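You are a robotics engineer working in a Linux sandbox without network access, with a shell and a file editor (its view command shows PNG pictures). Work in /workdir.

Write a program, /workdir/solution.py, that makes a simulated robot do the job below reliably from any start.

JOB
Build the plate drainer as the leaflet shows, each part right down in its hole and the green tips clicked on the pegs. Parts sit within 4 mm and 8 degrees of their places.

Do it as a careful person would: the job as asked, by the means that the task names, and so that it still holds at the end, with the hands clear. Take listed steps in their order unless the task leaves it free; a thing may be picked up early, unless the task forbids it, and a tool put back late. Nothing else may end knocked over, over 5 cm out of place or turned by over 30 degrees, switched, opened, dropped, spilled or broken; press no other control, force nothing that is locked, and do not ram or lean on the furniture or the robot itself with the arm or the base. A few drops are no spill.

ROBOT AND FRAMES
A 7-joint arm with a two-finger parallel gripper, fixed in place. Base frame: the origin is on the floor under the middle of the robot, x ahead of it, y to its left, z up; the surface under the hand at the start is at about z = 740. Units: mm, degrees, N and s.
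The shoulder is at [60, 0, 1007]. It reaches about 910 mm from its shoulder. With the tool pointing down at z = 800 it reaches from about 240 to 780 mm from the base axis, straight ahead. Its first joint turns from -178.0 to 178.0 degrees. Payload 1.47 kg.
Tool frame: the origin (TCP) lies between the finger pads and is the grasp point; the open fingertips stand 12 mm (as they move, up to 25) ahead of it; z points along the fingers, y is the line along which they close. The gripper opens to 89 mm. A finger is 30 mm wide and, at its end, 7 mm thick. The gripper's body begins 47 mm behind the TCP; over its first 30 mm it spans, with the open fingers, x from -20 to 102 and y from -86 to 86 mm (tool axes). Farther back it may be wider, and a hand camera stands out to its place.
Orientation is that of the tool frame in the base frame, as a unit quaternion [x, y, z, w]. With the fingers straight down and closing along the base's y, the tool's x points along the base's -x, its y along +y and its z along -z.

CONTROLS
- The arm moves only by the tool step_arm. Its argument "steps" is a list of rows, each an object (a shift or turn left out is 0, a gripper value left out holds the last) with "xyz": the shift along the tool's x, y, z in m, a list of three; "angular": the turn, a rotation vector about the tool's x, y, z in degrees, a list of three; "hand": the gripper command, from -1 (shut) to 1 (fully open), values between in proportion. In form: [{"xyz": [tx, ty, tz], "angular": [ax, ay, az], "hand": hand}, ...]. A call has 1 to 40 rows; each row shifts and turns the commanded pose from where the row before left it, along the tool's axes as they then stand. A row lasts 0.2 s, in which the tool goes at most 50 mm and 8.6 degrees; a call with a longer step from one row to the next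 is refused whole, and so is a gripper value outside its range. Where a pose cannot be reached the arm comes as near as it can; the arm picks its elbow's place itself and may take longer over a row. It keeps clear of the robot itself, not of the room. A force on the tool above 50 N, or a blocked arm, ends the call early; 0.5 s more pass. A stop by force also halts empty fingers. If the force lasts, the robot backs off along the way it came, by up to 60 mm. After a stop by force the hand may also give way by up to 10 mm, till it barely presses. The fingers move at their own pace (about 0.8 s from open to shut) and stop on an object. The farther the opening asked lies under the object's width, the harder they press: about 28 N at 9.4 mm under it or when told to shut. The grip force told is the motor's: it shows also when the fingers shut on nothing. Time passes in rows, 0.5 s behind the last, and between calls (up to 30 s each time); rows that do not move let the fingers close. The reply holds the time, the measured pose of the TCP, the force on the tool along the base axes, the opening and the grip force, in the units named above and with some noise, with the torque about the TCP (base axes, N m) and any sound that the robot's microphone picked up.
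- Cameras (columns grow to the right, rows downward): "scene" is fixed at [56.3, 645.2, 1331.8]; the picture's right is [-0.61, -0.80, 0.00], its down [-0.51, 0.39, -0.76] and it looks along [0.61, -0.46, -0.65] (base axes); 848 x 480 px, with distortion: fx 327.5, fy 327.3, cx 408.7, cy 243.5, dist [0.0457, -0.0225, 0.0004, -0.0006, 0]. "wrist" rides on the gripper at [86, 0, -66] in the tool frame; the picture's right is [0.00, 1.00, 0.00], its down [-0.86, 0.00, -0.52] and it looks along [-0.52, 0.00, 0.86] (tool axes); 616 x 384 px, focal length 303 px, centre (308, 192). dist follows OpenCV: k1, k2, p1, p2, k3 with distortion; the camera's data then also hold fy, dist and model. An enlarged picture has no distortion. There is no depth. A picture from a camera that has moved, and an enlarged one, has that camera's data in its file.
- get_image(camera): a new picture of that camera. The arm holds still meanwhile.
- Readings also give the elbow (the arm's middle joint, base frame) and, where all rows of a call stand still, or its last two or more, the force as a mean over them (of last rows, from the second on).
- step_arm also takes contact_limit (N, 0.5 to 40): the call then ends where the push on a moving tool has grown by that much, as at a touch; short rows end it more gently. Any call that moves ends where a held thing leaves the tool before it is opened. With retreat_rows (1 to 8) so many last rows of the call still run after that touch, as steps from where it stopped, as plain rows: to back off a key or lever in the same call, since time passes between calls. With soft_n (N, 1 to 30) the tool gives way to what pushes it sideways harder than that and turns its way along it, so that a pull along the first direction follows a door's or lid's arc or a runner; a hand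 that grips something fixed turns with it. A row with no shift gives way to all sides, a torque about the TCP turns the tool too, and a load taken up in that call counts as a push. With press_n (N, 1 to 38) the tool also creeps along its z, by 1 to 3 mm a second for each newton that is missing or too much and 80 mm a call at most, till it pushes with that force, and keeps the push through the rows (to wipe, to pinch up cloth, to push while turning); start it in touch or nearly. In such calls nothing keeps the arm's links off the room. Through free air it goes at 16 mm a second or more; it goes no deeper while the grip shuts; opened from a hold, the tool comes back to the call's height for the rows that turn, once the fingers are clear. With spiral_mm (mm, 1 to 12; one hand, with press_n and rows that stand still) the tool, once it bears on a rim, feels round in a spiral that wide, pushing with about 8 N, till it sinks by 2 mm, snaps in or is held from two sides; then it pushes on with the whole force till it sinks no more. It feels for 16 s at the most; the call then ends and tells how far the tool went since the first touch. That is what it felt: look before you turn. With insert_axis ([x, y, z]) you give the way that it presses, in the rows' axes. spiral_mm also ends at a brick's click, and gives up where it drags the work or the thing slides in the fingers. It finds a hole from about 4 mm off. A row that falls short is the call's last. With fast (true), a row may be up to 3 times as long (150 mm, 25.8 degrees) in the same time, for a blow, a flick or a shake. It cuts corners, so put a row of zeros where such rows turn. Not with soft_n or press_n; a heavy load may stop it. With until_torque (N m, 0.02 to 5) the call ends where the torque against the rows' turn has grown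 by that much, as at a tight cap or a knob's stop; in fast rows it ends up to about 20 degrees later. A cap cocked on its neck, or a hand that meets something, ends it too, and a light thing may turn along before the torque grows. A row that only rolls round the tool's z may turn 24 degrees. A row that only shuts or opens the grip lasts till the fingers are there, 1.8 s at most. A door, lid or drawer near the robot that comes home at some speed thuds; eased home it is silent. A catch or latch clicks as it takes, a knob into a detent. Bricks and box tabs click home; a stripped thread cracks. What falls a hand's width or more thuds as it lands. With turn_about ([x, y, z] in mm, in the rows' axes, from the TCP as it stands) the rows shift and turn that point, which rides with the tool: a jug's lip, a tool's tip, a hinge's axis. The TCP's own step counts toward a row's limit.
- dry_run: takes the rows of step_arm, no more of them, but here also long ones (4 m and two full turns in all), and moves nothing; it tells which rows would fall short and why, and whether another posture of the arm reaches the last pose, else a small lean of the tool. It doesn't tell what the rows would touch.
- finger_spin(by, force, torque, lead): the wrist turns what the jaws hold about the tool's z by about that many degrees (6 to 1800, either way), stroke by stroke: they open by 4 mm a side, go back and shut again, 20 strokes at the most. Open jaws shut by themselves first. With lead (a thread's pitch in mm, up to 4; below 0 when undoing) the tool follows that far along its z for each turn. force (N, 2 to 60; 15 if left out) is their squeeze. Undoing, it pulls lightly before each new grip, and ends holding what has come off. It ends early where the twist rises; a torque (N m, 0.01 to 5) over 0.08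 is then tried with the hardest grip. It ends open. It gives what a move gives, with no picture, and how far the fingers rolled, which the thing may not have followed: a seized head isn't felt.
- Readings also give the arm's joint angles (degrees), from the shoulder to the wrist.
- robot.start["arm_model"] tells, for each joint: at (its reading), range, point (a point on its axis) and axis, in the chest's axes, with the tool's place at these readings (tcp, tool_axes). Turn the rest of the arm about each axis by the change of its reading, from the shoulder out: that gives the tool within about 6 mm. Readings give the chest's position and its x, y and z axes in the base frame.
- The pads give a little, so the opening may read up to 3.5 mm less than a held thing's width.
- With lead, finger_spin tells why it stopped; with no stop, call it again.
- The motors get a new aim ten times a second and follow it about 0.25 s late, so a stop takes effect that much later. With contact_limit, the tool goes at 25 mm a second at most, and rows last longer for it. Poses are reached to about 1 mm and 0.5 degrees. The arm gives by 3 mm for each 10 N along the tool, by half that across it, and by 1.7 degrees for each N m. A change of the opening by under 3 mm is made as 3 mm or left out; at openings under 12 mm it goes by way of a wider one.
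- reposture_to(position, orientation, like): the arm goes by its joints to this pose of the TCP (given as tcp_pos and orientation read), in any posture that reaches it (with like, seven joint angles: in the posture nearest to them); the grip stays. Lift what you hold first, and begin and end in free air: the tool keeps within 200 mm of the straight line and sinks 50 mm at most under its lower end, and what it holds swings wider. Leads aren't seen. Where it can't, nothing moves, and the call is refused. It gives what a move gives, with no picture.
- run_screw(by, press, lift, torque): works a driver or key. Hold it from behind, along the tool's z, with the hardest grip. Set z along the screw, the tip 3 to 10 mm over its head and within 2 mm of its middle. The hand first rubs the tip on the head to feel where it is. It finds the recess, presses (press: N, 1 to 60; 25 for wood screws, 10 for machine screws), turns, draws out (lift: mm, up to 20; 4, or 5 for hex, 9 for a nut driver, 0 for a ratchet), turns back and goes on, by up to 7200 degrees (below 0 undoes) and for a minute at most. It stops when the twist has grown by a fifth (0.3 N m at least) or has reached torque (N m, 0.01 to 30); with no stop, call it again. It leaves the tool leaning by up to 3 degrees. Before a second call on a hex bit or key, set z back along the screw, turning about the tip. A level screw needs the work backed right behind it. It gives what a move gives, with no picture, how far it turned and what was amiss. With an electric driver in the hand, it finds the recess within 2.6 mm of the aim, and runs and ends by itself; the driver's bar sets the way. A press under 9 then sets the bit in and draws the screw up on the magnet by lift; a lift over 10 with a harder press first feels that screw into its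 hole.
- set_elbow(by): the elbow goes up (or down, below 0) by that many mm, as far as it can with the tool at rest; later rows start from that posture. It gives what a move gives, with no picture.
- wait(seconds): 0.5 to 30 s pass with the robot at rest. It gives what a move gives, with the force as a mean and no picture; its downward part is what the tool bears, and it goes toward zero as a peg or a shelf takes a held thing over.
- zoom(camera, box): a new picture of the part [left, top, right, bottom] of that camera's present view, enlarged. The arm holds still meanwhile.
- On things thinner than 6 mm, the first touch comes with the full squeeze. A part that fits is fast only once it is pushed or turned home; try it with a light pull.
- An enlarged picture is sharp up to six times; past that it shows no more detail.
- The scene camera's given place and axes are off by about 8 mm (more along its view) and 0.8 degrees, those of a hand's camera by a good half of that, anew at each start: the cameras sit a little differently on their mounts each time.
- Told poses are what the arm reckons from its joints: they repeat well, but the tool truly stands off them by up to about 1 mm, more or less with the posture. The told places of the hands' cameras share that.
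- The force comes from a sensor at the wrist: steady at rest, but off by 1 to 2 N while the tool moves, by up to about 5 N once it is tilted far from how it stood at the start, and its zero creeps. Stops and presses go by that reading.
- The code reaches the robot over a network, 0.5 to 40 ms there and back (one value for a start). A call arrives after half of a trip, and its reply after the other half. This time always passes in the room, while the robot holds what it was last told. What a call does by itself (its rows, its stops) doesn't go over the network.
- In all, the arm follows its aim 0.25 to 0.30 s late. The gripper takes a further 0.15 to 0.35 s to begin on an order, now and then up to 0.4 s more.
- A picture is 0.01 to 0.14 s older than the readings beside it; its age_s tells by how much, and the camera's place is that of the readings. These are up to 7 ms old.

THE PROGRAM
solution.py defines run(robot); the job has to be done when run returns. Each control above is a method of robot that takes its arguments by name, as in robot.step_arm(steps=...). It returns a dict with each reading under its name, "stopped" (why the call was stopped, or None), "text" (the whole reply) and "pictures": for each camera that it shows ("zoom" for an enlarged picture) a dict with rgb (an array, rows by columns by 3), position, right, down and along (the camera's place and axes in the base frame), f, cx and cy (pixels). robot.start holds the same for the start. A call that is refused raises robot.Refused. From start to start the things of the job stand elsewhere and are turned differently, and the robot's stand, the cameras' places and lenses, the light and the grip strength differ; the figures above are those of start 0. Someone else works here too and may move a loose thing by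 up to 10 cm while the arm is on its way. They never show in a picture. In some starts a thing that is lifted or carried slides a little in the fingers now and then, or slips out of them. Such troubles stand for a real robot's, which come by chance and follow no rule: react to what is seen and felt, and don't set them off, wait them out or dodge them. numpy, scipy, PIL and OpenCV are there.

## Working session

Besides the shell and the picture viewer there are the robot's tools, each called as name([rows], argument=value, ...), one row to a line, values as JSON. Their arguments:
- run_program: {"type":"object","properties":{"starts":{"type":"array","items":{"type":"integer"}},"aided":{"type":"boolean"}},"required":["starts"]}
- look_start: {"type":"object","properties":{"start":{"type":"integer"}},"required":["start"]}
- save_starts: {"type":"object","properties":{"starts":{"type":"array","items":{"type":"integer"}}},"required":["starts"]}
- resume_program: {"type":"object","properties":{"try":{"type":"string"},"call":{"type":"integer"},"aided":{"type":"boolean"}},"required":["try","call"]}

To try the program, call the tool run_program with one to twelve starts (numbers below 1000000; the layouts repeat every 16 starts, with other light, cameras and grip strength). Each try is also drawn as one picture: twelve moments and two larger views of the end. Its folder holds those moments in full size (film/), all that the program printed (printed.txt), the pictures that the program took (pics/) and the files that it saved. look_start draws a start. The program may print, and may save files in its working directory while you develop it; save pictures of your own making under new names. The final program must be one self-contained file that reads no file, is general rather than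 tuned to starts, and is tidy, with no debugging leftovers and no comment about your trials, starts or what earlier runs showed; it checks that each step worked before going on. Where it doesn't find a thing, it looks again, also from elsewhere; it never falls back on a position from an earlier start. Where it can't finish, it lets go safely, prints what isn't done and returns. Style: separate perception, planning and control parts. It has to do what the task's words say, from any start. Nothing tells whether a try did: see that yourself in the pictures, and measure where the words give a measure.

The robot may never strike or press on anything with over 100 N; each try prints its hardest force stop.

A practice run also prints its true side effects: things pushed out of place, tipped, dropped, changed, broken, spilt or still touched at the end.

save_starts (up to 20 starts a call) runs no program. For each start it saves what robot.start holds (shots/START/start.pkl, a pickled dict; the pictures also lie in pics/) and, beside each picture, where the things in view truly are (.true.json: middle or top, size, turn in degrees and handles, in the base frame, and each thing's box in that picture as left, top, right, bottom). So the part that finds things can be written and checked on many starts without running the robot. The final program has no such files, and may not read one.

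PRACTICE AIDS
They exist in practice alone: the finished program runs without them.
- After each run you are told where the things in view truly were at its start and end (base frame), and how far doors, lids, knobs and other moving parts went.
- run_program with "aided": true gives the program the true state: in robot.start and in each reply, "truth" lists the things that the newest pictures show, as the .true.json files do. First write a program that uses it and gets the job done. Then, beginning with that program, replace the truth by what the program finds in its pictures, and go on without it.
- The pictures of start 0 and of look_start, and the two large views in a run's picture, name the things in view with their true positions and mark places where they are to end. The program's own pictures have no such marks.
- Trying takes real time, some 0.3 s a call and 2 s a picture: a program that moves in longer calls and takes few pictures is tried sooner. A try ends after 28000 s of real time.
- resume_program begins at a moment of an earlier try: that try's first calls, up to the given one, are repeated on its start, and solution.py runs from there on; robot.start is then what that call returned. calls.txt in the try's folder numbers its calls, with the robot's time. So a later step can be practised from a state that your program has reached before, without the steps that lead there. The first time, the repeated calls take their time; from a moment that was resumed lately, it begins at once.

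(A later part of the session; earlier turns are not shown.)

```bash
cd /workdir && cat src/60_job.py
```

```text
# =============================================================================
# The job
# =============================================================================

TOUCH, FEEL, FIRM_FEEL = 6.0, 4.0, 7.0
PUSHES, CLICK_PUSHES, FINGERTIP_PUSHES = (8.0, 14.0), (14.0, 17.0, 20.0), (16.0, 22.0, 28.0, 34.0)
PROUD = 2.4
# How far to the side of a mouth a part is tried; before each group of tries there is a new look.
PECKS = [[(0, 0)], [(0, 0)] * 2] + [circle(radius, 0, 3)[:, :2] for radius in (0.7, 1.3, -1.3)]
# Where to look for parts, in the board's frame: the mat's ends, then the rest of the table.
AREAS = [(-10, -320), (-10, 310), (200, -380), (-60, 0), (200, 380), (0, -560), (0, 560)]


class Surveyor(Mover):
    """Carries the camera about and keeps the room's picture up to date."""

    def __init__(self, robot):
        super().__init__(robot)
        self.start = robot.start
        self.camera = Camera(robot, self.arm)

    def look_from_round(self, target, distance, count, margin=None, axis=None):
        """Pictures of the target from so many sides; with an axis, the first looks along it as nearly as it can."""
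        views = []
        for _ in range(count):
            tool = self.room.viewpoint(self.arm.aim, target, distance, self.arm.opening,
                                       [origin(view.pose) for view in views], None if views else axis)
            if tool is not None and self.try_travel(tool):
                views.append(self.camera.look_at(target[None], margin) if margin else self.camera.look())
        return views

    def find_board(self):
        room, level = self.room, TABLE_GUESS + MAT_THICKNESS + BOARD_THICKNESS
        # Until the table has been seen, the hand stays above anything that may stand on it.
        room.fixtures = [Slab(shift((0, 0, level)), (-3000, -3000, -50), (3000, 3000, 110))]
        self.arm.grip(12.0)
        seen = recognise_board(self.camera.whole, level)
        hints = [spot for name in ("wrist", "scene") for spot in wood_centres(self.start["pictures"][name], level)]
        hints += [place(shift(self.kinematics.shoulder * (1, 1, 0)) @ turn(Z, bearing), (470, 0, level))
                  for bearing in (0, 40, 80, 120, -40, -80, -120)]
        while seen is None and hints:
            spot = hints.pop(0)
            if length((spot - self.kinematics.shoulder)[:2]) < 750:
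                for view in self.look_from_round(spot, 380, 1):
                    seen = recognise_board(view, level)
        if seen is None:
            raise Trouble("the board was not found")
        board, side, sightings = seen[0], np.sign(self.kinematics.twist(self.arm.aim)), []
        for twist, tilt, distance in ((120, 0, 350), (75, 25, 450), (25, -12, 340), (-15, 20, 260), (-70, 5, 400),
                                      (-20, 0, 380), (20, 15, 300), (50, 0, 400)):
            tool = looking_at(origin(board), distance, self.kinematics.bearing(board) + side * twist, tilt)
            if len(sightings) < 5 and np.isfinite(room.costs(tool[None, None], 12.0)[0]) and self.try_travel(tool):
                view = self.camera.look()
                seen = recognise_board(view, level)
                sightings += [(view, *seen[1:])] if seen else []
        if len(sightings) < 3:
            raise Trouble("the board's holes show in too few pictures")
        views = [sighting[0] for sighting in sightings]
        self.camera.white = white_of(views)
        room.board = calibrate(sightings, board, self.camera)
        for view in views:
            view.forget()
        return views

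    def map_table(self, views):
        """Enters the table, the mat, the board and the leaflet's stand in the room."""
        room, board = self.room, self.room.board
        room.table_level = board[2, 3] - BOARD_THICKNESS - MAT_THICKNESS
        room.supports = [Slab(find_mat(views, board).pose, (*-MAT_HALF, -MAT_THICKNESS), (*MAT_HALF, 0)),
                         Slab(board, (*-BOARD_HALF, -BOARD_THICKNESS), (*BOARD_HALF, 0))]
        room.fixtures += [Slab(board, (left, near, -50), (3000, far, 3000)) for left, near, far in
                          ((WORK_HIGH[0], -3000, 3000), (-3000, -3000, WORK_LOW[1]), (-3000, WORK_HIGH[1], 3000))]
        leaflet = find_leaflet(views, board)
        if leaflet.quality > GOOD_FIT:
            room.fixtures.append(Slab(leaflet.pose, (-LEAFLET_HALF - 5, -10, -150),
                                      (LEAFLET_HALF + 5, LEAFLET_HEIGHT + 5, 5)))
        else:
            room.fixtures.append(Slab(board, (BOARD_HALF[0] + 45, -250, -50), (500, 250, 260)))

    def missing(self, kind):
        return KIT[kind] - sum(part.kind is kind for part in self.room.parts)

    def is_new(self, fit, least=GOOD_FIT):
        spot = place(inverse(self.room.board) @ fit.pose, fit.kind.middle)[:2]
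        return (fit.quality > least and fit.views >= 2 and (spot > WORK_LOW).all() and (spot < WORK_HIGH).all()
                and not self.room.is_taken(fit.kind, fit.pose))

    def spot_parts(self, kind, views, centre, radius, step, in_holder=False):
        """Fits of a kind that stand or lie round the centre, the best first."""
        room = self.room
        spots = room.spots(centre, radius, step * (2 if kind is POT else 1))
        square = heading(room.board[:3, 0]) + np.array([0, 90])
        mat = room.table_level + MAT_THICKNESS
        feet = np.minimum(spots, (np.inf, np.inf, mat)) if kind in HELD_UPRIGHT else spots
        guesses = resting_poses(kind, views, feet, kind.standing, [0] if kind.round else square)
        floor = mat + HOLDER_HEIGHT if in_holder else None
        if in_holder and not kind.round:
            return find_racked_hoops(views, guesses, floor)
        if not in_holder:
            guesses = np.r_[guesses, resting_poses(kind, views, spots, kind.lying, np.arange(0, 360, 15))]
        return discover(kind, views, guesses, step / (1 if kind is POT else 2), 2 * self.missing(kind) + 2, floor)

    def unexplained(self, views, but=None):
        """The pictures without the other parts and the seams on the table, which all look like wire."""
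        balls = np.vstack([self.room.balls(but)] + [slab.seam() for slab in self.room.supports])
        return [view.without(balls) for view in views]

    def spot_strays(self, kind, views, centre, radius):
        """Fits of a kind that lie any way at all round the centre, as after a fall; the best first."""
        if len(views) < 2:
            return []
        low, high = centre - radius - 60, centre + radius + 60
        low[2], high[2] = self.room.table_level - 6, self.room.table_level + 160
        if kind.wire:
            self.follow_leans(views, centre, radius + 80)
            views = self.unexplained(views)
            guesses = askew_poses(kind, views, low, high)[:40]
            return fit_wires(kind, views, guesses) if len(guesses) else []
        fits = self.spot_parts(kind, views, centre, radius, 6.0)
        if len(kind.shank):
            guesses = askew_poses(kind, [view.without(self.room.balls()) for view in views], low, high)
            fits += discover(kind, views, guesses, 3.5, 4, askew=True)
        return sorted(fits, key=lambda fit: -fit.quality)

    def follow_leans(self, views, centre, radius, but=None):
        """Hoops have play in their holes: notes how those round the centre lean now."""
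        for part in self.room.parts:
            if part is not but and part.in_holder and part.kind.wire and length((part.middle - centre)[:2]) < radius:
                fit = fit_in_holder(part.kind, views, part.pose)
                part.pose = fit.pose if fit.quality > GOOD_FIT + 0.1 else part.pose

    def survey(self):
        room = self.room
        self.map_table(self.find_board())
        seen = {}
        for kind in (PEG, INSERT, POT, TIP, LOW_HOOP):
            for area in AREAS if kind.round else AREAS[1::-1] + AREAS[2:]:
                if self.missing(kind):
                    centre = place(room.board, (*area, 0))
                    if area not in seen:
                        seen[area] = self.look_from_round(centre, 380, 3)
                    radius = 300 if kind.round else 170
                    for fit in self.spot_parts(kind, seen[area], centre, radius, 6.0, kind in HELD_UPRIGHT):
                        if self.missing(fit.kind) and (self.is_new(fit) or not kind.round):
                            room.parts.append(Part(fit.kind, fit.pose))
        # Now that it is known what stands on the table, the hand may go down between.
        del room.fixtures[0]
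        for part in room.parts:
            if part.in_holder and part.kind is PEG:
                foot = shift(origin(part.pose)) @ turn(Z, heading(room.board[:3, 0]))
                room.fixtures.append(Slab(foot, (-11, -11, 0), (11, 11, HOLDER_HEIGHT)))
        racked = np.array([part.pose for part in room.parts if part.in_holder and not part.kind.round])
        if len(racked):
            rack = shift((*origin(racked).mean(0)[:2], room.table_level + MAT_THICKNESS)) @ turn(Z, heading(racked[:, :3, 0].mean(0)))
            room.supports.append(Slab(rack, (*-RACK_HALF, 0), (*RACK_HALF, HOLDER_HEIGHT)))

    def hunt(self, kind, near):
        """Looks for a missing part, first near a place and then all over the table."""
        room = self.room
        centres = [near] + sorted(place(room.board, [(*area, 0) for area in AREAS]), key=lambda c: length(c - near))
        for index, centre in enumerate(centres):
            centre, radius = np.array([*centre[:2], room.board[2, 3]]), 220 if index else 170
            views, seen = self.look_from_round(centre, 380 if index else 340, 5 if kind.wire else 3), {}
            for fit in self.spot_strays(kind, views, centre, radius):
                part = Part(kind, fit.pose, stray=True)
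                if (self.is_new(fit, FAIR_FIT) and len(seen) < 3 and max(seen.values(), default=0) < CLEAR_FIT
                        and all(length(part.middle - other.middle) > 15 for other in seen)):
                    seen[part] = self.inspect(part, views)
            if max(seen.values(), default=0) > GOOD_FIT:
                room.parts.append(max(seen, key=seen.get))
                return

    def track_board(self, views):
        """Follows the board if the pictures show that it has been pushed; tells whether it has."""
        board = self.room.board
        fit, unmoved = find_board_again(views, board), refine(BOARD, views, board, (0.5, 0.5, 0.3, 0.01, 0.01, 0.1))
        pushed = fit.quality > max(GOOD_FIT, unmoved.quality + 0.1)
        if pushed:
            self.room.move_board(fit.pose)
        return pushed

    def relocate(self, part):
        self.room.parts.remove(part)
        self.track_board(self.look_from_round(origin(self.room.board), 400, 2))
        self.hunt(part.kind, part.middle)

    def inspect(self, part, earlier=()):
        """Looks closely from two sides at how a part lies; returns the quality of the fit."""
        kind = part.kind
        views = self.look_from_round(part.middle, 220 + kind.size, 2, kind.size + 20,
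                                     axis_z(part.pose) if kind.bore else None)
        if not views:
            return 0.0
        if kind.wire:
            near = variants(part.pose, part.pose, (-5, 0, 5), (-5, 0, 5), (-10, 0, 10))
            fit = fit_wires(kind, self.unexplained(views + list(earlier), part), near)[0]
        else:
            fits = self.spot_parts(kind, views, part.middle, 12, 4.0)
            askew = best_fit(kind, views + list(earlier), part.pose[None], 2.5, (5, 5, 5, 8, 8, 8))
            askew = refine(kind, views, askew.pose, (1, 1, 1, 2, 2, 2))
            fit = fits[0] if fits and fits[0].quality > askew.quality - 0.05 else askew
        if is_reversed(kind, views, fit.pose):
            fit = refine(kind, views, fit.pose @ kind.inverted, (2, 2, 1, 2, 2, 2))
        part.pose, part.seen_closely = self.room.settled(kind, fit.pose), True
        return fit.quality if fit.views else 0.0

    def confirm(self, part):
        """Takes a last look at a part from where the hand is, and at the hoops that lean beside it."""
        views = [self.camera.look_at(part.balls()[:, :3], 20.0)]
        self.follow_leans(views, part.middle, 55, part)
        if part.kind.wire and not part.in_holder:
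            fit = fit_wires(part.kind, self.unexplained(views, part), part.pose[None], (1, 1, 0, 0, 0, 0.5))[0]
        else:
            fit = (fit_in_holder if part.in_holder else fit_at_rest)(part.kind, views, part.pose)
        if fit.quality < FAIR_FIT or not fit.views:
            raise Lost(part)
        part.pose = fit.pose
```

```bash
cd /workdir && cat src/70_build.py; cat t50.py
```

```text
class Builder(Surveyor):
    """Fetches the parts and puts them in their seats."""

    def __init__(self, robot):
        super().__init__(robot)
        self.to_do, self.failed_picks = leaflet_steps(), []

    def mouth_of(self, seat):
        """The frame of a seat's mouth, upright."""
        host = seat.host.part.pose if seat.host else self.room.board
        return shift(place(host, seat.mouth)) @ turn(Z, heading(self.room.board[:3, 0]))

    def home_of(self, seat):
        return self.mouth_of(seat) @ shift(-seat.depth * Z)

    # ---- taking and leaving

    def choose(self, seat):
        """A loose part for the seat, and how to take it: a stray, as it may be in the way; else the nearest,
        unless another is much easier."""
        if self.missing(seat.kind):
            self.hunt(seat.kind, origin(self.arm.aim))
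        loose = [part for part in self.room.parts if part.kind is seat.kind and part.seat is None]
        loose.sort(key=lambda part: (not part.stray, not part.upright, length(part.middle - origin(self.room.board))))
        best = None, Plan()
        for part in loose:
            if not (part.upright or part.seen_closely or self.inspect(part) > GOOD_FIT):
                raise Lost(part)
            plan = Planner(self.room, part, self.failed_picks).plan(self.home_of(seat), seat.depth + LOOK_GAP)
            best = (part, plan) if plan.cost < best[1].cost else best
            if plan.cost < (LAST_RESORT if part.stray else EASY):
                break
        if best[0] is None:
            raise Lost(loose[0]) if loose else Trouble(f"no {seat.kind.name} could be found")
        return best

    def close_in(self, tool, part, grasp):
        """Brings the open fingers round a part; False if they meet something on the way."""
        arm = self.arm
        if not arm.move(tool @ shift(-40 * Z), contact_limit=TOUCH):
            return False
        if grasp.width > 12 or part.upright:
            return arm.move(tool, 10.0, contact_limit=TOUCH)
        # A thin part that lies is only gripped well with the fingertips right down on its support, or well past it.
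        arm.tare()
        if not arm.move(shift(3 * Z) @ tool, 10.0, contact_limit=TOUCH):
            return False
        arm.press(2.0, 7.0)
        return True

    def take(self, part, plan):
        """Picks a part up; False if the hand can't get there, or a last look shows that it has no room."""
        arm, grasp = self.arm, plan.grasp
        in_part = inverse(part.pose) @ plan.tool
        self.straighten(40)
        arm.grip(grasp.opening)
        self.failed_picks.append(plan.tool)
        if not self.try_travel(plan.tool @ shift(-STAND_OFF * Z)):
            return False
        self.confirm(part)
        tool = part.pose @ in_part
        if self.room.hand_clearance(shift(2 * Z) @ tool @ shift(np.outer((0, -20, -40), Z)), grasp.opening, part).min() < 0:
            return False
        if not (self.close_in(tool, part, grasp) and abs(arm.grip(0.0) - grasp.width + 1) < 3):
            arm.grip(grasp.opening)
            arm.move(tool @ shift(-STAND_OFF * Z))
            raise Lost(part)
        self.failed_picks.pop()
        # The fingers draw the part to their middle; across them it stays where it was.
        self.in_tool = shift(origin(inverse(arm.pose) @ tool) * (1, 0, 1)) @ inverse(in_part)
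        self.held, self.grasp = part, grasp
        self.carry(shift(self.room.way_out(arm.aim, grasp.width, part, self.in_tool)) @ arm.aim, 10.0)
        return True

    def let_go(self):
        arm = self.arm
        self.held.pose, self.held.seen_closely, self.held = self.held_pose, False, None
        arm.grip(self.grasp.opening)
        arm.move(arm.aim @ shift(-STAND_OFF * Z), 20.0)

    def best_spin(self, pose, lift):
        """The turn of the held part about its own axis that suits that pose best, or None if none does."""
        grasp = Grasp(inverse(self.in_tool), self.grasp.width, self.grasp.opening)
        plan = Planner(self.room, self.held).hold(pose, grasp, lift, least=-3.0)
        return inverse(pose) @ plan.tool @ self.in_tool if np.isfinite(plan.cost) else None

    def put_down(self, pose):
        spin = self.best_spin(pose, 40.0)
        pose = pose if spin is None else pose @ spin
        self.travel(shift(LOOK_GAP * Z) @ pose @ inverse(self.in_tool))
        self.arm.tare()
        self.look_in_hand([self.camera.look_at(self.held_points(), 10.0)])
        self.carry(shift(6 * Z) @ pose @ inverse(self.in_tool), contact_limit=TOUCH)
        self.arm.press(2.5, 20.0)
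        self.check_hold()
        self.let_go()

    def set_aside(self):
        """Lowers the held part on a free spot as it hangs, and returns it."""
        part = self.held
        for pose in Planner(self.room, part).asides(self.held_pose):
            if self.best_spin(pose, 40.0) is not None:
                self.put_down(pose)
                return part
        raise Trouble(f"there is no room to put the {part.kind.name} down")

    # ---- seating

    def held_points(self):
        return place(self.held_pose, self.held.kind.balls[:, :3])

    def look_in_hand(self, views, doubt=1.0):
        """Finds how the held part lies in the fingers."""
        tool, pose = self.arm.pose, self.held_pose
        rod, across = pose[:3, :3] @ self.grasp.rod, tool[:3, 1]
        pads = pose_from([rod, across, np.cross(rod, across)], place(pose, self.grasp.point))
        squeeze = max(0.0, 1 - (self.arm.opening + 0.5) / self.grasp.width) if self.held.kind is TIP else 0.0
        fit = fit_in_hand(self.held.kind, views, pose, pads, doubt, squeeze)
        if fit.quality < GOOD_FIT + 0.05:
            fit = fit_in_hand(self.held.kind, views + [self.camera.look()], pose, pads, doubt, squeeze)
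        self.in_tool = inverse(tool) @ fit.pose
        return fit

    def fit_seated(self, seat, views, rise):
        """Fits the part in a seat, which may stand proud by up to rise."""
        home = self.home_of(seat)
        pivot = shift(origin(seat.host.part.pose) - origin(home)) @ home if seat.host else home
        return fit_in_seat(seat.kind, views, home, pivot, None if seat.kind is TIP else self.mouth_of(seat)[2, 3], rise)

    def fit_bearer(self, seat, views):
        """Fits what a seat is on: the board or another part."""
        if seat.host:
            return self.fit_seated(seat.host, views, 0)
        return refine(BOARD, views, self.room.board, (2, 2, 0.7, 0.01, 0.01, 0.1), self.mouth_of(seat))

    def look_at_mouth(self, seat, views):
        fit = self.fit_bearer(seat, views)
        if fit.quality < CLEAR_FIT and self.track_board([self.camera.look()]):
            fit = self.fit_bearer(seat, views)
        if fit.quality < POOR_FIT:
            return self.mouth_of(seat)
        if seat.host:
            seat.host.part.pose = fit.pose
        return shift(place(fit.pose, seat.mouth)) @ turn(Z, heading(fit.pose[:3, 0]))

    def line_up(self, seat, mouth, doubt):
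        """Holds the part over the mouth and looks at both, anew if the part has slid far in the fingers.
        Returns the mouth's frame and the part's turn in it."""
        kind = self.held.kind
        for _ in range(3):
            spin = self.best_spin(self.home_of(seat), seat.depth + LOOK_GAP)
            if spin is None or not self.try_travel(mouth @ shift(LOOK_GAP * Z) @ spin @ inverse(self.in_tool)):
                raise Lost(self.set_aside())
            expected = self.held_points()
            ends = np.vstack([place(mouth, kind.feet), place(self.held_pose, kind.feet)])
            views = [self.camera.look_at(np.vstack([ends, expected]), 14.0)]
            if kind is PEG:
                views.append(self.camera.look_at(ends, 14.0))
            self.look_in_hand(views, doubt)
            if length(self.held_points() - expected).max() < 8:
                break
        return self.look_at_mouth(seat, views), spin

    def sunk(self, mouth):
        """How far the held part is in the mouth."""
        return -place(inverse(mouth) @ self.held_pose, self.held.kind.feet)[:, 2].min()

    def push_home(self, seat, mouth, snaps):
        """Pushes a part that has entered its seat; tells whether it is felt, or a tip heard, to be right down."""
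        arm = self.arm

        def is_home():
            return arm.snaps > snaps if seat.kind is TIP else self.sunk(mouth) > seat.depth - PROUD

        if seat.depth - self.sunk(mouth) > 40:
            arm.move(shift((self.sunk(mouth) - seat.depth + 5) * Z) @ arm.aim, 10.0, contact_limit=TOUCH)
        for force in CLICK_PUSHES if seat.kind is TIP else PUSHES:
            arm.press(force, seat.depth - self.sunk(mouth) + 3)
            if is_home():
                break
        arm.ease()
        return is_home()

    def insert(self, seat):
        """Brings the held part over its seat and feels its way in; tells whether it was felt to be right down."""
        arm, mouth, doubt, snaps = self.arm, self.mouth_of(seat), 1.0, self.arm.snaps
        for asides in PECKS:
            mouth, spin = self.line_up(seat, mouth, doubt)
            arm.tare()
            for aside in asides:
                for height in (10, 5, 2.5):
                    self.carry(mouth @ shift((*aside, height)) @ spin @ inverse(self.in_tool))
                arm.press(FIRM_FEEL if seat.kind is TIP else FEEL, 8.0)
                self.check_hold()
                if self.sunk(mouth) > 3.5 or arm.snaps > snaps:
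                    home = self.push_home(seat, mouth, snaps)
                    # A tip that sticks on its peg would draw the peg out if it were lifted again.
                    least = 0.0 if seat.kind is TIP else 0.55 * seat.depth
                    if arm.snaps > snaps or least < self.sunk(mouth) < seat.depth + 8:
                        return home
                if seat.host is None and self.sunk(mouth) < 6:
                    # It stands on the board, which tells how far it sticks out of the fingers.
                    self.in_tool, doubt = inverse(arm.pose) @ shift(self.sunk(mouth) * Z) @ self.held_pose, 0.3
                self.carry(shift((10 + max(0.0, self.sunk(mouth))) * Z) @ arm.pose)
        raise Lost(self.set_aside())

    def click_with_fingertips(self, seat):
        """Pushes on a tip that the grip alone did not click; tells whether it is down now."""
        arm, snaps, part = self.arm, self.arm.snaps, seat.part
        on_top = Grasp(shift((TIP.height + 12) * Z) @ DOWN @ shift(-fingertip(0.0) * Z), 0.0, 0.0)
        arm.grip(0.0)
        self.travel(Planner(self.room, part).hold(self.home_of(seat) @ shift(8 * Z), on_top).tool)
        arm.tare()
        arm.press(FEEL, 30.0)
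        for force in FINGERTIP_PUSHES:
            arm.press(force, 5.0)
            top = place(arm.pose, fingertip(0.0) * Z)[2] - place(self.home_of(seat), TIP.height * Z)[2]
            if arm.snaps > snaps or top < 0:
                break
        arm.ease()
        arm.move(shift(STAND_OFF * Z) @ arm.aim, 20.0)
        return arm.snaps > snaps or abs(top) < PROUD

    def rise_in_seat(self, seat, views):
        """How far the pictures show a part to stand proud of its seat; inf if they don't show it there."""
        down, free = (self.fit_seated(seat, views, rise) for rise in (0, 20))
        fit = down if down.quality > free.quality - 0.03 else free
        if fit.quality < FAIR_FIT:
            return np.inf
        seat.part.pose = fit.pose
        return fit.pose[2, 3] - self.home_of(seat)[2, 3]

    def check_seat(self, seat, allowed):
        """Looks whether a part is down in its seat to within so many mm: from here, and if in doubt from
        two more sides."""
        part = seat.part
        rise = self.rise_in_seat(seat, [self.camera.look_at(part.balls()[:, :3], 15.0)])
        if rise > allowed:
            rise = self.rise_in_seat(seat, self.look_from_round(part.middle, 200 + part.kind.size, 2,
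                                                                part.kind.size + 15))
        if rise == np.inf:
            raise Lost(part)
        return rise <= allowed

    def try_seat(self, seat):
        """One go at a seat; tells whether it is filled now."""
        part, plan = self.choose(seat)
        if not self.take(part, plan):
            return False
        if plan.stopover is not None:
            self.put_down(plan.stopover)
            return False
        try:
            felt_home = self.insert(seat)
            self.let_go()
        except Lost:
            # If it has slipped out right over its seat, it may have dropped in.
            if length((part.middle - origin(self.home_of(seat)))[:2]) > 8:
                raise
            felt_home = False
            self.arm.move(self.arm.aim @ shift(-STAND_OFF * Z), 20.0)
        part.seat, seat.part = seat, part
        if seat.kind is not TIP:
            return self.check_seat(seat, 2 * PROUD if felt_home else PROUD)
        for _ in range(3):
            self.check_seat(seat, seat.depth + 3)
            if felt_home or self.click_with_fingertips(seat):
                return True
        raise Trouble(f"{seat.name} does not click")

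    def fill(self, seat):
        self.failed_picks = []
        for _ in range(10):
            lost = None
            try:
                if self.try_seat(seat):
                    return
            except Lost as trouble:
                lost = trouble.part
            if seat.part:
                seat.part.seat, seat.part = None, None
            if lost:
                self.relocate(lost)
        raise Trouble(f"{seat.name} could not be put in")

    def build(self):
        self.survey()
        while self.to_do:
            self.fill(self.to_do[0])
            del self.to_do[0]

    def withdraw(self):
        """Sets down what is still held, if need be right where the hand is, and lifts the hand clear."""
        if self.held:
            with suppress(Trouble):
                self.set_aside()
        if self.held:
            self.arm.move(shift((self.room.table_level - self.arm.aim[2, 3]) * Z) @ self.arm.aim, contact_limit=TOUCH)
            self.let_go()
        self.arm.move(shift(100 * Z) @ self.arm.aim)


def run(robot):
    builder = Builder(robot)
    try:
        builder.build()
        print("The plate drainer is built.")
    except (Trouble, robot.Refused) as trouble:
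        print(f"Stopped: {trouble}. Not done: {', '.join(seat.name for seat in builder.to_do)}.")
    builder.withdraw()
from dv import *
from t42 import loose_truth
def surveyor(f,d,parts=None):
    S=Surveyor.__new__(Surveyor); S.room=state(f.split('/')[1])[0]; S.room.move_board(d['board']); S.room.parts=[Part(KN[n],p) for n,p in (parts or d['prior'][2])]; return S
def distinct(S,fits,n=4):
    out=[]
    for x in fits:
        if len(out)<n and all(length(place(x.pose,x.kind.middle)-place(o.pose,x.kind.middle))>15 for o in out) and S.is_new(x,0): out.append(x)
    return out
def report(res):
  for kn in ('tall hoop','low hoop'):
    R=[r for r in res if r[1]==kn]; P=[r for r in R if r[2]!=[]]
    if not P: continue
    print(kn,len(R),'present',len(P),'first',sum(bool(r[3]) and r[3][0][0]==0 for r in P),'t %.1f'%np.mean([r[5] for r in R]),'true',np.percentile([r[3][0][1] for r in P if r[3]],(0,10,20,50)),'err',np.percentile([r[3][0][2] for r in P if r[3]],(50,90)),'false',np.sort([r[4] for r in R])[-6:])
    print('  miss',*[(r[0],r[2],r[3] and r[3][0][0]) for r in P if not r[3] or r[3][0][0]])
if __name__=='__main__':
  res=[]
  for f,parts,off in pickle.load(open('tmp/hunts.pkl','rb')):
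    d=load(f); c,r,_,kn=d['prior']; k=KN[kn]; t=time.time(); S=surveyor(f,d,parts); S.follow_leans=lambda *a:None
    out=distinct(S,S.spot_strays(k,d['vs'],c,r))
    errs=[min([length(place(x.pose,k.middle)-y['centre']) for y in loose_truth(d)],default=99) for x in out]
    hit=[(i,x.quality,e) for i,(x,e) in enumerate(zip(out,errs)) if e<12]; false=max([x.quality for x,e in zip(out,errs) if e>30],default=0)
    res.append((f[14:21].replace('t',''),kn,off and round(off[0]),hit[:1],false,time.time()-t))
  report(res)
```

```bash
cd /workdir && cat src/40_planning.py
```

```text
# =============================================================================
# Planning
# =============================================================================

STAND_OFF = 70.0
LOOK_GAP = 24.0
EASY, AWKWARD, LAST_RESORT = 3.0, 7.0, 35.0


class Kinematics:
    """The arm's joints, to tell beforehand which poses it reaches at ease."""

    def __init__(self, start):
        model, chest = start["arm_model"], pose_from(start["chest axes"], start["chest position"])
        self.zero, self.limits = np.array(model["at"]), np.array(model["range"])
        self.points = place(chest, model["point"])
        self.axes = unit(np.array(model["axis"]) @ chest[:3, :3].T)
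        self.home = chest @ pose_from(model["tool_axes"], model["tcp"])
        self.shoulder = self.points[0]

    def forward(self, joints):
        """The tool's poses, and the joints' axes and points."""
        moved, axes, points = np.tile(np.eye(4), (len(joints), 1, 1)), [], []
        for axis, point, angles in zip(self.axes, self.points, (joints - self.zero).T):
            axes.append(moved[:, :3, :3] @ axis)
            points.append(place(moved, point))
            moved = moved @ shift(point) @ turn(axis, angles) @ shift(-point)
        return moved @ self.home, np.stack(axes, 1), np.stack(points, 1)

    def bearing(self, tools):
        return heading(origin(tools) - self.shoulder)

    def twist(self, tools):
        """How far the hand is turned from having its camera outward."""
        return wrap(yaw_and_lean(tools)[0] - self.bearing(tools))

    def solve(self, tools):
        """Joint angles with the elbow up, the strain of each posture (inf: out of reach), and
        balls round the forearm."""
        joints = np.tile([0.0, 10, 0, 100, 0, 80, 0], (len(tools), 1))
        joints[:, 0], joints[:, 6] = self.bearing(tools), -self.twist(tools)
        for step in range(30):
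            poses, axes, points = self.forward(joints)
            miss = np.hstack([(origin(tools) - origin(poses)) / 5, turn_of(tools @ inverse(poses))])
            slopes = np.concatenate([np.radians(np.cross(axes, origin(poses)[:, None] - points)) / 5, axes], 2)
            elbow_up = np.eye(7)[2] * (0.01 if step < 20 else 0.0)
            matrix = slopes @ np.swapaxes(slopes, 1, 2) + np.diag(elbow_up + (0.02 if step < 8 else 0.002))
            change = np.linalg.solve(matrix, slopes @ miss[..., None] - (elbow_up * joints)[..., None])[..., 0]
            joints += change / np.maximum(1, abs(change).max(1, keepdims=True) / 25)
            joints = np.clip(joints, self.limits[:, 0] + 4, self.limits[:, 1] - 4)
            joints[:, 3] = np.clip(joints[:, 3], 34, 168)
        strain = (np.maximum(0, 55 - joints[:, 3]) / 10 + np.maximum(0, joints[:, 3] - 150) / 10
                  + np.maximum(0, abs(joints[:, 6]) - 110) / 25 + np.maximum(0, abs(joints[:, 4]) - 60) / 40
                  + np.maximum(0, 25 - joints[:, 5]) / 25 + abs(joints[:, 2]) / 40)
        strain[length(miss) > 0.3] = np.inf
        forearm = np.stack([points[:, 4] + (points[:, 3] - points[:, 4]) * share for share in (0, 0.2, 0.4)], 1)
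        return joints, strain, forearm


def yaw_and_lean(tools):
    """A tool's orientation as a heading with the fingers down, then a lean (a rotation vector)."""
    lean = swing(-Z, axis_z(tools))
    return heading((turn(-lean) @ tools)[..., :3, 0]), lean


def tool_poses(positions, yaws, leans):
    return shift(positions) @ turn(leans) @ turn(Z, yaws) @ DOWN


def straight(start, goal, step=45.0, spin=None):
    """Poses along a straight way, without the first. The hand turns by spin, else the short way."""
    (yaw, lean), (last_yaw, last_lean) = yaw_and_lean(start), yaw_and_lean(goal)
    spin = wrap(last_yaw - yaw) if spin is None else spin
    way = origin(goal) - origin(start)
    count = int(max(length(way) / step, (abs(spin) + length(last_lean - lean)) / 8.0)) + 1
    shares = np.arange(1, count + 1)[:, None] / count
    return tool_poses(origin(start) + shares * way, yaw + shares[:, 0] * spin, lean + shares * (last_lean - lean))


def looking_at(target, distances, yaws, tilts):
    """Tool poses that have the target in the middle of what the camera sees beyond the fingers."""
    tools = turn(Z, yaws) @ DOWN @ turn(Y, tilts)
    spots = np.asarray(distances, float)[..., None] * unit(np.array([0, -0.16, 1.0]))
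    return shift(target - origin(tools @ CAMERA_IN_TOOL @ shift(spots))) @ tools


def box_edges(boxes, step):
    points = []
    for low, high in boxes:
        grid = lattice(*[span(a, b, step) for a, b in zip(low, high)])
        points.append(grid[(np.isclose(grid, low) | np.isclose(grid, high)).sum(1) >= 2])
    return np.vstack(points)


class Slab:
    """A box-shaped obstacle."""

    def __init__(self, pose, low, high):
        self.pose, self.low, self.high = pose, np.array(low, float), np.array(high, float)

    def distance(self, points):
        return box_distance(place(inverse(self.pose), points), self.low, self.high)

    def seam(self):
        """Balls along the edges on which it stands, where a thin shadow runs."""
        corners = lattice(*zip(self.low[:2], self.high[:2]), self.low[2:])[[0, 1, 3, 2, 0]]
        return balls_along(place(self.pose, corners), 1.5)


class Part:
    """One part: where it is, and the seat it has been put in. A stray has fallen or been moved."""

    def __init__(self, kind, pose, stray=False):
        self.kind, self.pose, self.seat = kind, pose, None
        self.stray, self.seen_closely = stray, False

    @property
    def upright(self):
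        return axis_z(self.pose)[2] > 0.9

    @property
    def in_holder(self):
        return self.kind in HELD_UPRIGHT and self.upright

    @property
    def middle(self):
        return place(self.pose, self.kind.middle)

    def balls(self):
        return np.column_stack([place(self.pose, self.kind.balls[:, :3]), self.kind.balls[:, 3]])


def balls_of(parts):
    return np.vstack([np.zeros((0, 4))] + [part.balls() for part in parts])


class Room:
    """What is known of the table and the things on it."""

    def __init__(self, kinematics, level):
        self.kinematics = kinematics
        self.board = None
        self.table_level = level
        self.supports, self.fixtures, self.parts = [], [], []
        self.column = Slab(shift(kinematics.shoulder), (-85, -85, -400), (85, 85, 90))

    def slabs(self):
        table = Slab(np.eye(4), (-3000, -3000, 0), (3000, 3000, self.table_level))
        return [table, self.column] + self.supports + self.fixtures

    def level_at(self, points):
        """The height of what a thing at these places would rest on."""
        levels = np.full(points.shape[:-1], self.table_level)
        for slab in self.supports:
            local = place(inverse(slab.pose), points)[..., :2]
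            inside = ((local > slab.low[:2]) & (local < slab.high[:2])).all(-1)
            levels = np.where(inside, np.maximum(levels, slab.pose[2, 3] + slab.high[2]), levels)
        return levels

    def settled(self, kind, pose):
        """The pose raised out of its support, into which a fit may reach a little."""
        balls = Part(kind, pose).balls()
        depths = self.level_at(balls[:, :3]) - balls[:, 2] + balls[:, 3]
        return shift(depths[depths < 7].max(initial=0) * Z) @ pose

    def spots(self, centre, radius, step):
        """Places round the centre at which a thing may rest; near a step, on both levels."""
        offsets = lattice(span(-radius, radius, step), span(-radius, radius, step), [0])
        spots = centre + offsets[length(offsets) <= radius]
        levels = self.level_at(spots + circle(step + 4, 0, 6)[:, None])
        low, high = (np.column_stack([spots[:, :2], level]) for level in (levels.min(0), levels.max(0)))
        return np.vstack([low, high[high[:, 2] > low[:, 2]]])

    def roominess(self, spots, but):
        """How far round each spot the ground is level and bare. The table ends soon behind the mat's near side."""
        balls = self.balls(but)
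        gaps = [(length(spots[:, None, :2] - balls[:, :2]) - balls[:, 3]).min(1, initial=np.inf)]
        gaps += [slab.distance(spots + 10 * Z) for slab in self.fixtures]
        gaps += [abs(box_distance(place(inverse(slab.pose), spots)[:, :2], slab.low[:2], slab.high[:2]))
                 for slab in self.supports]
        return np.min(gaps + [place(inverse(self.supports[0].pose), spots)[:, 0] + MAT_HALF[0]], axis=0)

    def move_board(self, pose):
        """The board has been pushed, and with it all that is seated."""
        for part in self.parts:
            if part.seat:
                part.pose = pose @ inverse(self.board) @ part.pose
        self.board = self.supports[1].pose = pose

    def is_taken(self, kind, pose):
        """Whether a part at this pose would lie in a known one that it could be mistaken for."""
        balls = Part(kind, pose).balls()
        others = balls_of(part for part in self.parts if kind.colour in (None, part.kind.colour))
        gaps = length(balls[:, None, :3] - others[:, :3]) - balls[:, 3:] - others[:, 3]
        return (gaps < -4).any() or (gaps < 3).any(1).mean() > 0.5

    def balls(self, but=None):
        return balls_of(part for part in self.parts if part is not but)

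    def hand_clearance(self, tools, opening, but=None):
        """The least gap between the hand and everything else. All but the pads count 3 mm larger."""
        boxes = np.concatenate([finger_boxes(opening), BODY_BOXES])
        boxes[2:] += np.array([[-3.0], [3.0]])
        points = place(tools, np.vstack([box_edges(boxes[:2], 8.0), box_edges(boxes[2:], 40.0)]))
        gaps = np.min([slab.distance(points).min(-1) for slab in self.slabs()], axis=0)
        balls = self.balls(but)
        balls = balls[length(balls[:, None, :3] - origin(tools)).min(1) < 220]
        if len(balls):
            local = place(inverse(tools), balls[:, :3])
            for low, high in boxes:
                gaps = np.minimum(gaps, (box_distance(local, low, high) - balls[:, 3]).min(-1))
        return gaps

    def ball_clearance(self, centres, radii, but=None):
        """The least gap between each set of balls and everything else."""
        gaps = np.min([(slab.distance(centres) - radii).min(-1) for slab in self.slabs()], axis=0)
        balls = self.balls(but)
        for index, some in enumerate(centres):
            near = balls[length(balls[:, :3] - some.mean(0)) < 150]
            if len(near):
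                gaps[index] = min(gaps[index], ((length(near[:, None, :3] - some) - radii).T - near[:, 3]).min())
        return gaps

    def clearance(self, tools, opening, held, in_tool):
        """The least gap between the hand, with the part that it may hold, and everything else."""
        gaps = self.hand_clearance(tools, opening, held)
        if held:
            centres = place(tools @ in_tool, held.kind.balls[:, :3])
            gaps = np.minimum(gaps, self.ball_clearance(centres, held.kind.balls[:, 3], held))
        return gaps

    def arm_strain(self, tools, but=None):
        """The cost of holding the tool there: inf if it is out of reach or the forearm hits something."""
        _, strain, forearm = self.kinematics.solve(tools)
        strain[self.ball_clearance(forearm, 55.0, but) < 5] = np.inf
        return strain

    def costs(self, ways, opening, but=None, least=0.8):
        """The cost of each way, given as a few tool poses that must all be free and in reach."""
        costs = np.where((axis_z(ways[:, 0])[:, 2] < 0.1) & (abs(self.kinematics.twist(ways[:, 0])) < 165),
                         0.0, np.inf)
        for stage in range(ways.shape[1]):
            open_ = np.isfinite(costs)
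            if open_.any():
                gaps = self.hand_clearance(shift(1.5 * Z) @ ways[open_, stage], opening, but)
                costs[open_] += np.where(gaps < least, np.inf, np.maximum(0, 8 - gaps) / 8)
        open_ = np.isfinite(costs)
        if open_.any():
            strain = self.arm_strain(ways[open_].reshape(-1, 4, 4), but)
            costs[open_] += strain.reshape(-1, ways.shape[1]).max(1)
        return costs

    def way_out(self, tool, opening, held, in_tool):
        """The shift that draws a part out of its holder, or from among what it lies in, so that it can be lifted."""
        if held.in_holder:
            return 30 * axis_z(held.pose)

        def freedom(way):
            path = np.vstack([span(0.1, 1, 0.07)[:, None] * way, way + np.outer(span(6, 90, 6), Z)])
            return min(0.5, self.clearance(shift(path) @ tool, opening, held, in_tool).min()) - length(way[:2]) / 100

        if freedom(30 * Z) > 0:
            return 30 * Z
        directions = np.vstack([circle(1, 1.5, 8), circle(1, 0.4, 12), np.outer((1, -1), axis_z(held.pose))])
        return max([30 * Z] + [reach * way for way in unit(directions) for reach in (25, 50, 90) if way[2] > -0.1],
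                   key=freedom)

    def route(self, start, twist, goal, opening, held=None, in_tool=None):
        """The lowest free way from start to goal, as legs of tool poses; or None."""
        kinematics = self.kinematics
        spin = kinematics.twist(goal) - twist + wrap(kinematics.bearing(goal) - kinematics.bearing(start))

        def raised(pose, level, inward):
            toward = (kinematics.shoulder - origin(pose)) * (1, 1, 0)
            return shift(Z * max(0, level - pose[2, 3]) + unit(toward) * inward * (length(toward) > 550)) @ pose

        at_ends = self.clearance(np.stack([start, goal]), opening, held, in_tool)
        levels = min(start[2, 3], goal[2, 3]) + np.arange(0, 330, 30)
        # Away from the two ends the gap has to widen: briskly, if there is such a way.
        for widening, level, inward in lattice((0.2, 0.02), levels, (0, 90)):
            first, last = raised(start, level, inward), raised(goal, level, inward)
            poses = np.concatenate([straight(start, first, 12.0), straight(first, last, 20.0, spin),
                                    straight(last, goal, 12.0)])
            ways = length(origin(poses) - origin(np.stack([start, goal]))[:, None])
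            slack = 0.5 if widening > 0.1 else np.maximum(0.5, at_ends - 2)
            needed = np.minimum(12, ((at_ends - slack)[:, None] + widening * ways).min(0))
            ahead = (ways[0] > 70) & (abs(kinematics.twist(poses)) < 165)
            if ((self.clearance(poses, opening, held, in_tool) >= needed).all()
                    and np.isfinite(self.arm_strain(np.r_[poses[ahead][::2], [goal]], held)).all()):
                legs = [straight(start, first), straight(first, last, spin=spin), straight(last, goal)]
                return [leg for leg, (a, b) in zip(legs, ((start, first), (first, last), (last, goal)))
                        if not np.allclose(a, b)]
        return None

    def viewpoint(self, tool, target, distance, opening, earlier=(), axis=None):
        """A tool pose from which the camera sees the target: near the present one, but from
        another direction than the earlier ones, and along the axis if there is one."""
        yaws, tilts, ranges = lattice(np.arange(0, 360, 20), (-30, -15, 0, 15, 30), (distance, distance + 70)).T
        tools = looking_at(target, ranges, yaws, tilts)
        sights = target - origin(tools @ CAMERA_IN_TOOL)
        costs = (self.costs(tools[:, None], opening, least=25.0) + (ranges - distance) / 70
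                 + abs(self.kinematics.twist(tools) - self.kinematics.twist(tool)) / 120 + abs(tilts - 5) / 60)
        for eye in earlier:
            costs += np.maximum(0, 35 - angle_between(sights, target - eye)) / 6
        if axis is not None:
            costs += 15 * np.maximum(0, 0.7 - abs(unit(sights) @ axis))
        return tools[costs.argmin()] if np.isfinite(costs.min()) else None


class Plan:
    """How a part is picked up; with a stopover, it is put down there to be taken anew."""

    def __init__(self, cost=np.inf, grasp=None, tool=None):
        self.cost, self.grasp, self.tool, self.stopover = cost, grasp, tool, None


class Planner:
    """Chooses how to hold one part; it shuns the tool poses at which picking up has failed."""

    def __init__(self, room, part, failed=()):
        self.room, self.part, self.failed, self.known = room, part, failed, {}

    def hold(self, pose, grasp, lift=40.0, least=0.8):
        """The cheapest way to have the part at that pose in this grasp, lift included."""
        key = (pose.tobytes(), grasp)
            room, kind = self.room, self.part.kind
            tools = pose @ kind.spins @ grasp.pose
            ways = np.stack([tools, tools @ shift(-35 * Z), tools @ shift(-STAND_OFF * Z), shift(lift * Z) @ tools], 1)
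            costs = room.costs(ways, grasp.opening, self.part, least)
            for tool in self.failed:
                miss = inverse(tool) @ tools
                costs += 3.0 * ((length(origin(miss)) < 12) & (length(turn_of(miss)) < 25))
            eyes = origin(ways[:, -1] @ CAMERA_IN_TOOL)
            for foot in place(pose, kind.feet) + (lift - LOOK_GAP) * Z:
                sights = foot + span(0.1, 0.9, 0.05)[:, None] * (eyes - foot)[:, None]
                costs += 1.0 * (room.ball_clearance(sights, 5.0, self.part) < 0)
            self.known[key] = Plan(costs.min(), grasp, tools[costs.argmin()])

    def carry(self, start, goal, lift=40.0, seating=False):
        """The cheapest grasp that suits both poses."""
        best = Plan()
        for grasp in self.part.kind.grasps:
            cost = grasp.cost + seating * grasp.poor_view
            if cost < best.cost:
                pick = self.hold(start, grasp)
                if cost + pick.cost < best.cost:
                    cost += pick.cost + self.hold(goal, grasp, lift).cost
                    best = Plan(cost, grasp, pick.tool) if cost < best.cost else best
        return best

    def free_spots(self, roomy):
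        """A few places on the mat or beyond its ends: in easy reach, and if possible so many mm clear all round."""
        room, mat = self.room, self.room.supports[0]
        spots = place(mat.pose, lattice(span(-120, 120, 12), span(-600, 600, 12), [0]))
        spots[:, 2] = room.level_at(spots)
        spots = spots[spots[:, 2] < mat.pose[2, 3] + 1]
        reach = length((spots - room.kinematics.shoulder)[:, :2])
        costs = (abs(reach - 500) / 100 + length(spots - self.part.middle) / 600
                 + np.maximum(0, roomy - room.roominess(spots, self.part)) / 10)
        for _ in range(5):
            spot = spots[costs.argmin()]
            costs[length(spots - spot) < 110] = np.inf
            yield spot

    def resting_on(self, spot, poses):
        """The poses, shifted to rest with their lowest point on the spot, as far as it has room for them."""
        kind = self.part.kind
        for pose in poses:
            lowest = (place(pose, kind.balls[:, :3])[:, 2] - kind.balls[:, 3]).min()
            pose = shift(spot - (*place(pose, kind.middle)[:2], lowest)) @ pose
            if (self.room.roominess(place(pose, kind.balls[:, :3]), self.part) > kind.balls[:, 3] + 3).all():
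                yield pose

    def asides(self, pose):
        """Poses on free spots for a part that hangs at that pose, and may topple when it is let go."""
        for spot in self.free_spots(self.part.kind.height):
            yield from self.resting_on(spot, turn(Z, (0, 60, -60, 120, -120)) @ pose)

    def plan(self, home, lift):
        part, kind = self.part, self.part.kind
        if kind is PEG and not part.upright:
            ends = part.pose, part.pose @ kind.inverted
            part.pose = min(ends, key=lambda pose: self.carry(pose, home, lift).cost)
        best = self.carry(part.pose, home, lift, seating=True)
        stances = [kind.standing] * (kind not in HELD_UPRIGHT) + list(turn(Z, np.arange(0, 360, 45)) @ kind.lying)
        for index, spot in enumerate(self.free_spots(kind.size + 5)):
            if best.cost < (2.5 if index else 1) * AWKWARD:
                break
            for stopover in self.resting_on(spot, stances):
                cost = self.carry(stopover, home, lift, seating=True).cost
                if cost < best.cost - AWKWARD / 2:
                    # Fingers that reach under a thin part have to let go of it a little above the mat.
                    stopover = shift((0, 0, 0 if kind.round else 9)) @ stopover
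                    first = self.carry(part.pose, stopover)
                    if cost + first.cost < best.cost:
                        best, first.stopover = first, stopover
                        best.cost += cost
        # Wherever it topples from a free spot, it will be easier to take than here.
        for stopover in self.asides(part.pose) if best.grasp is None else ():
            best = self.carry(part.pose, stopover)
            if best.grasp:
                best.stopover, best.cost = stopover, best.cost + LAST_RESORT
                break
        return best
```

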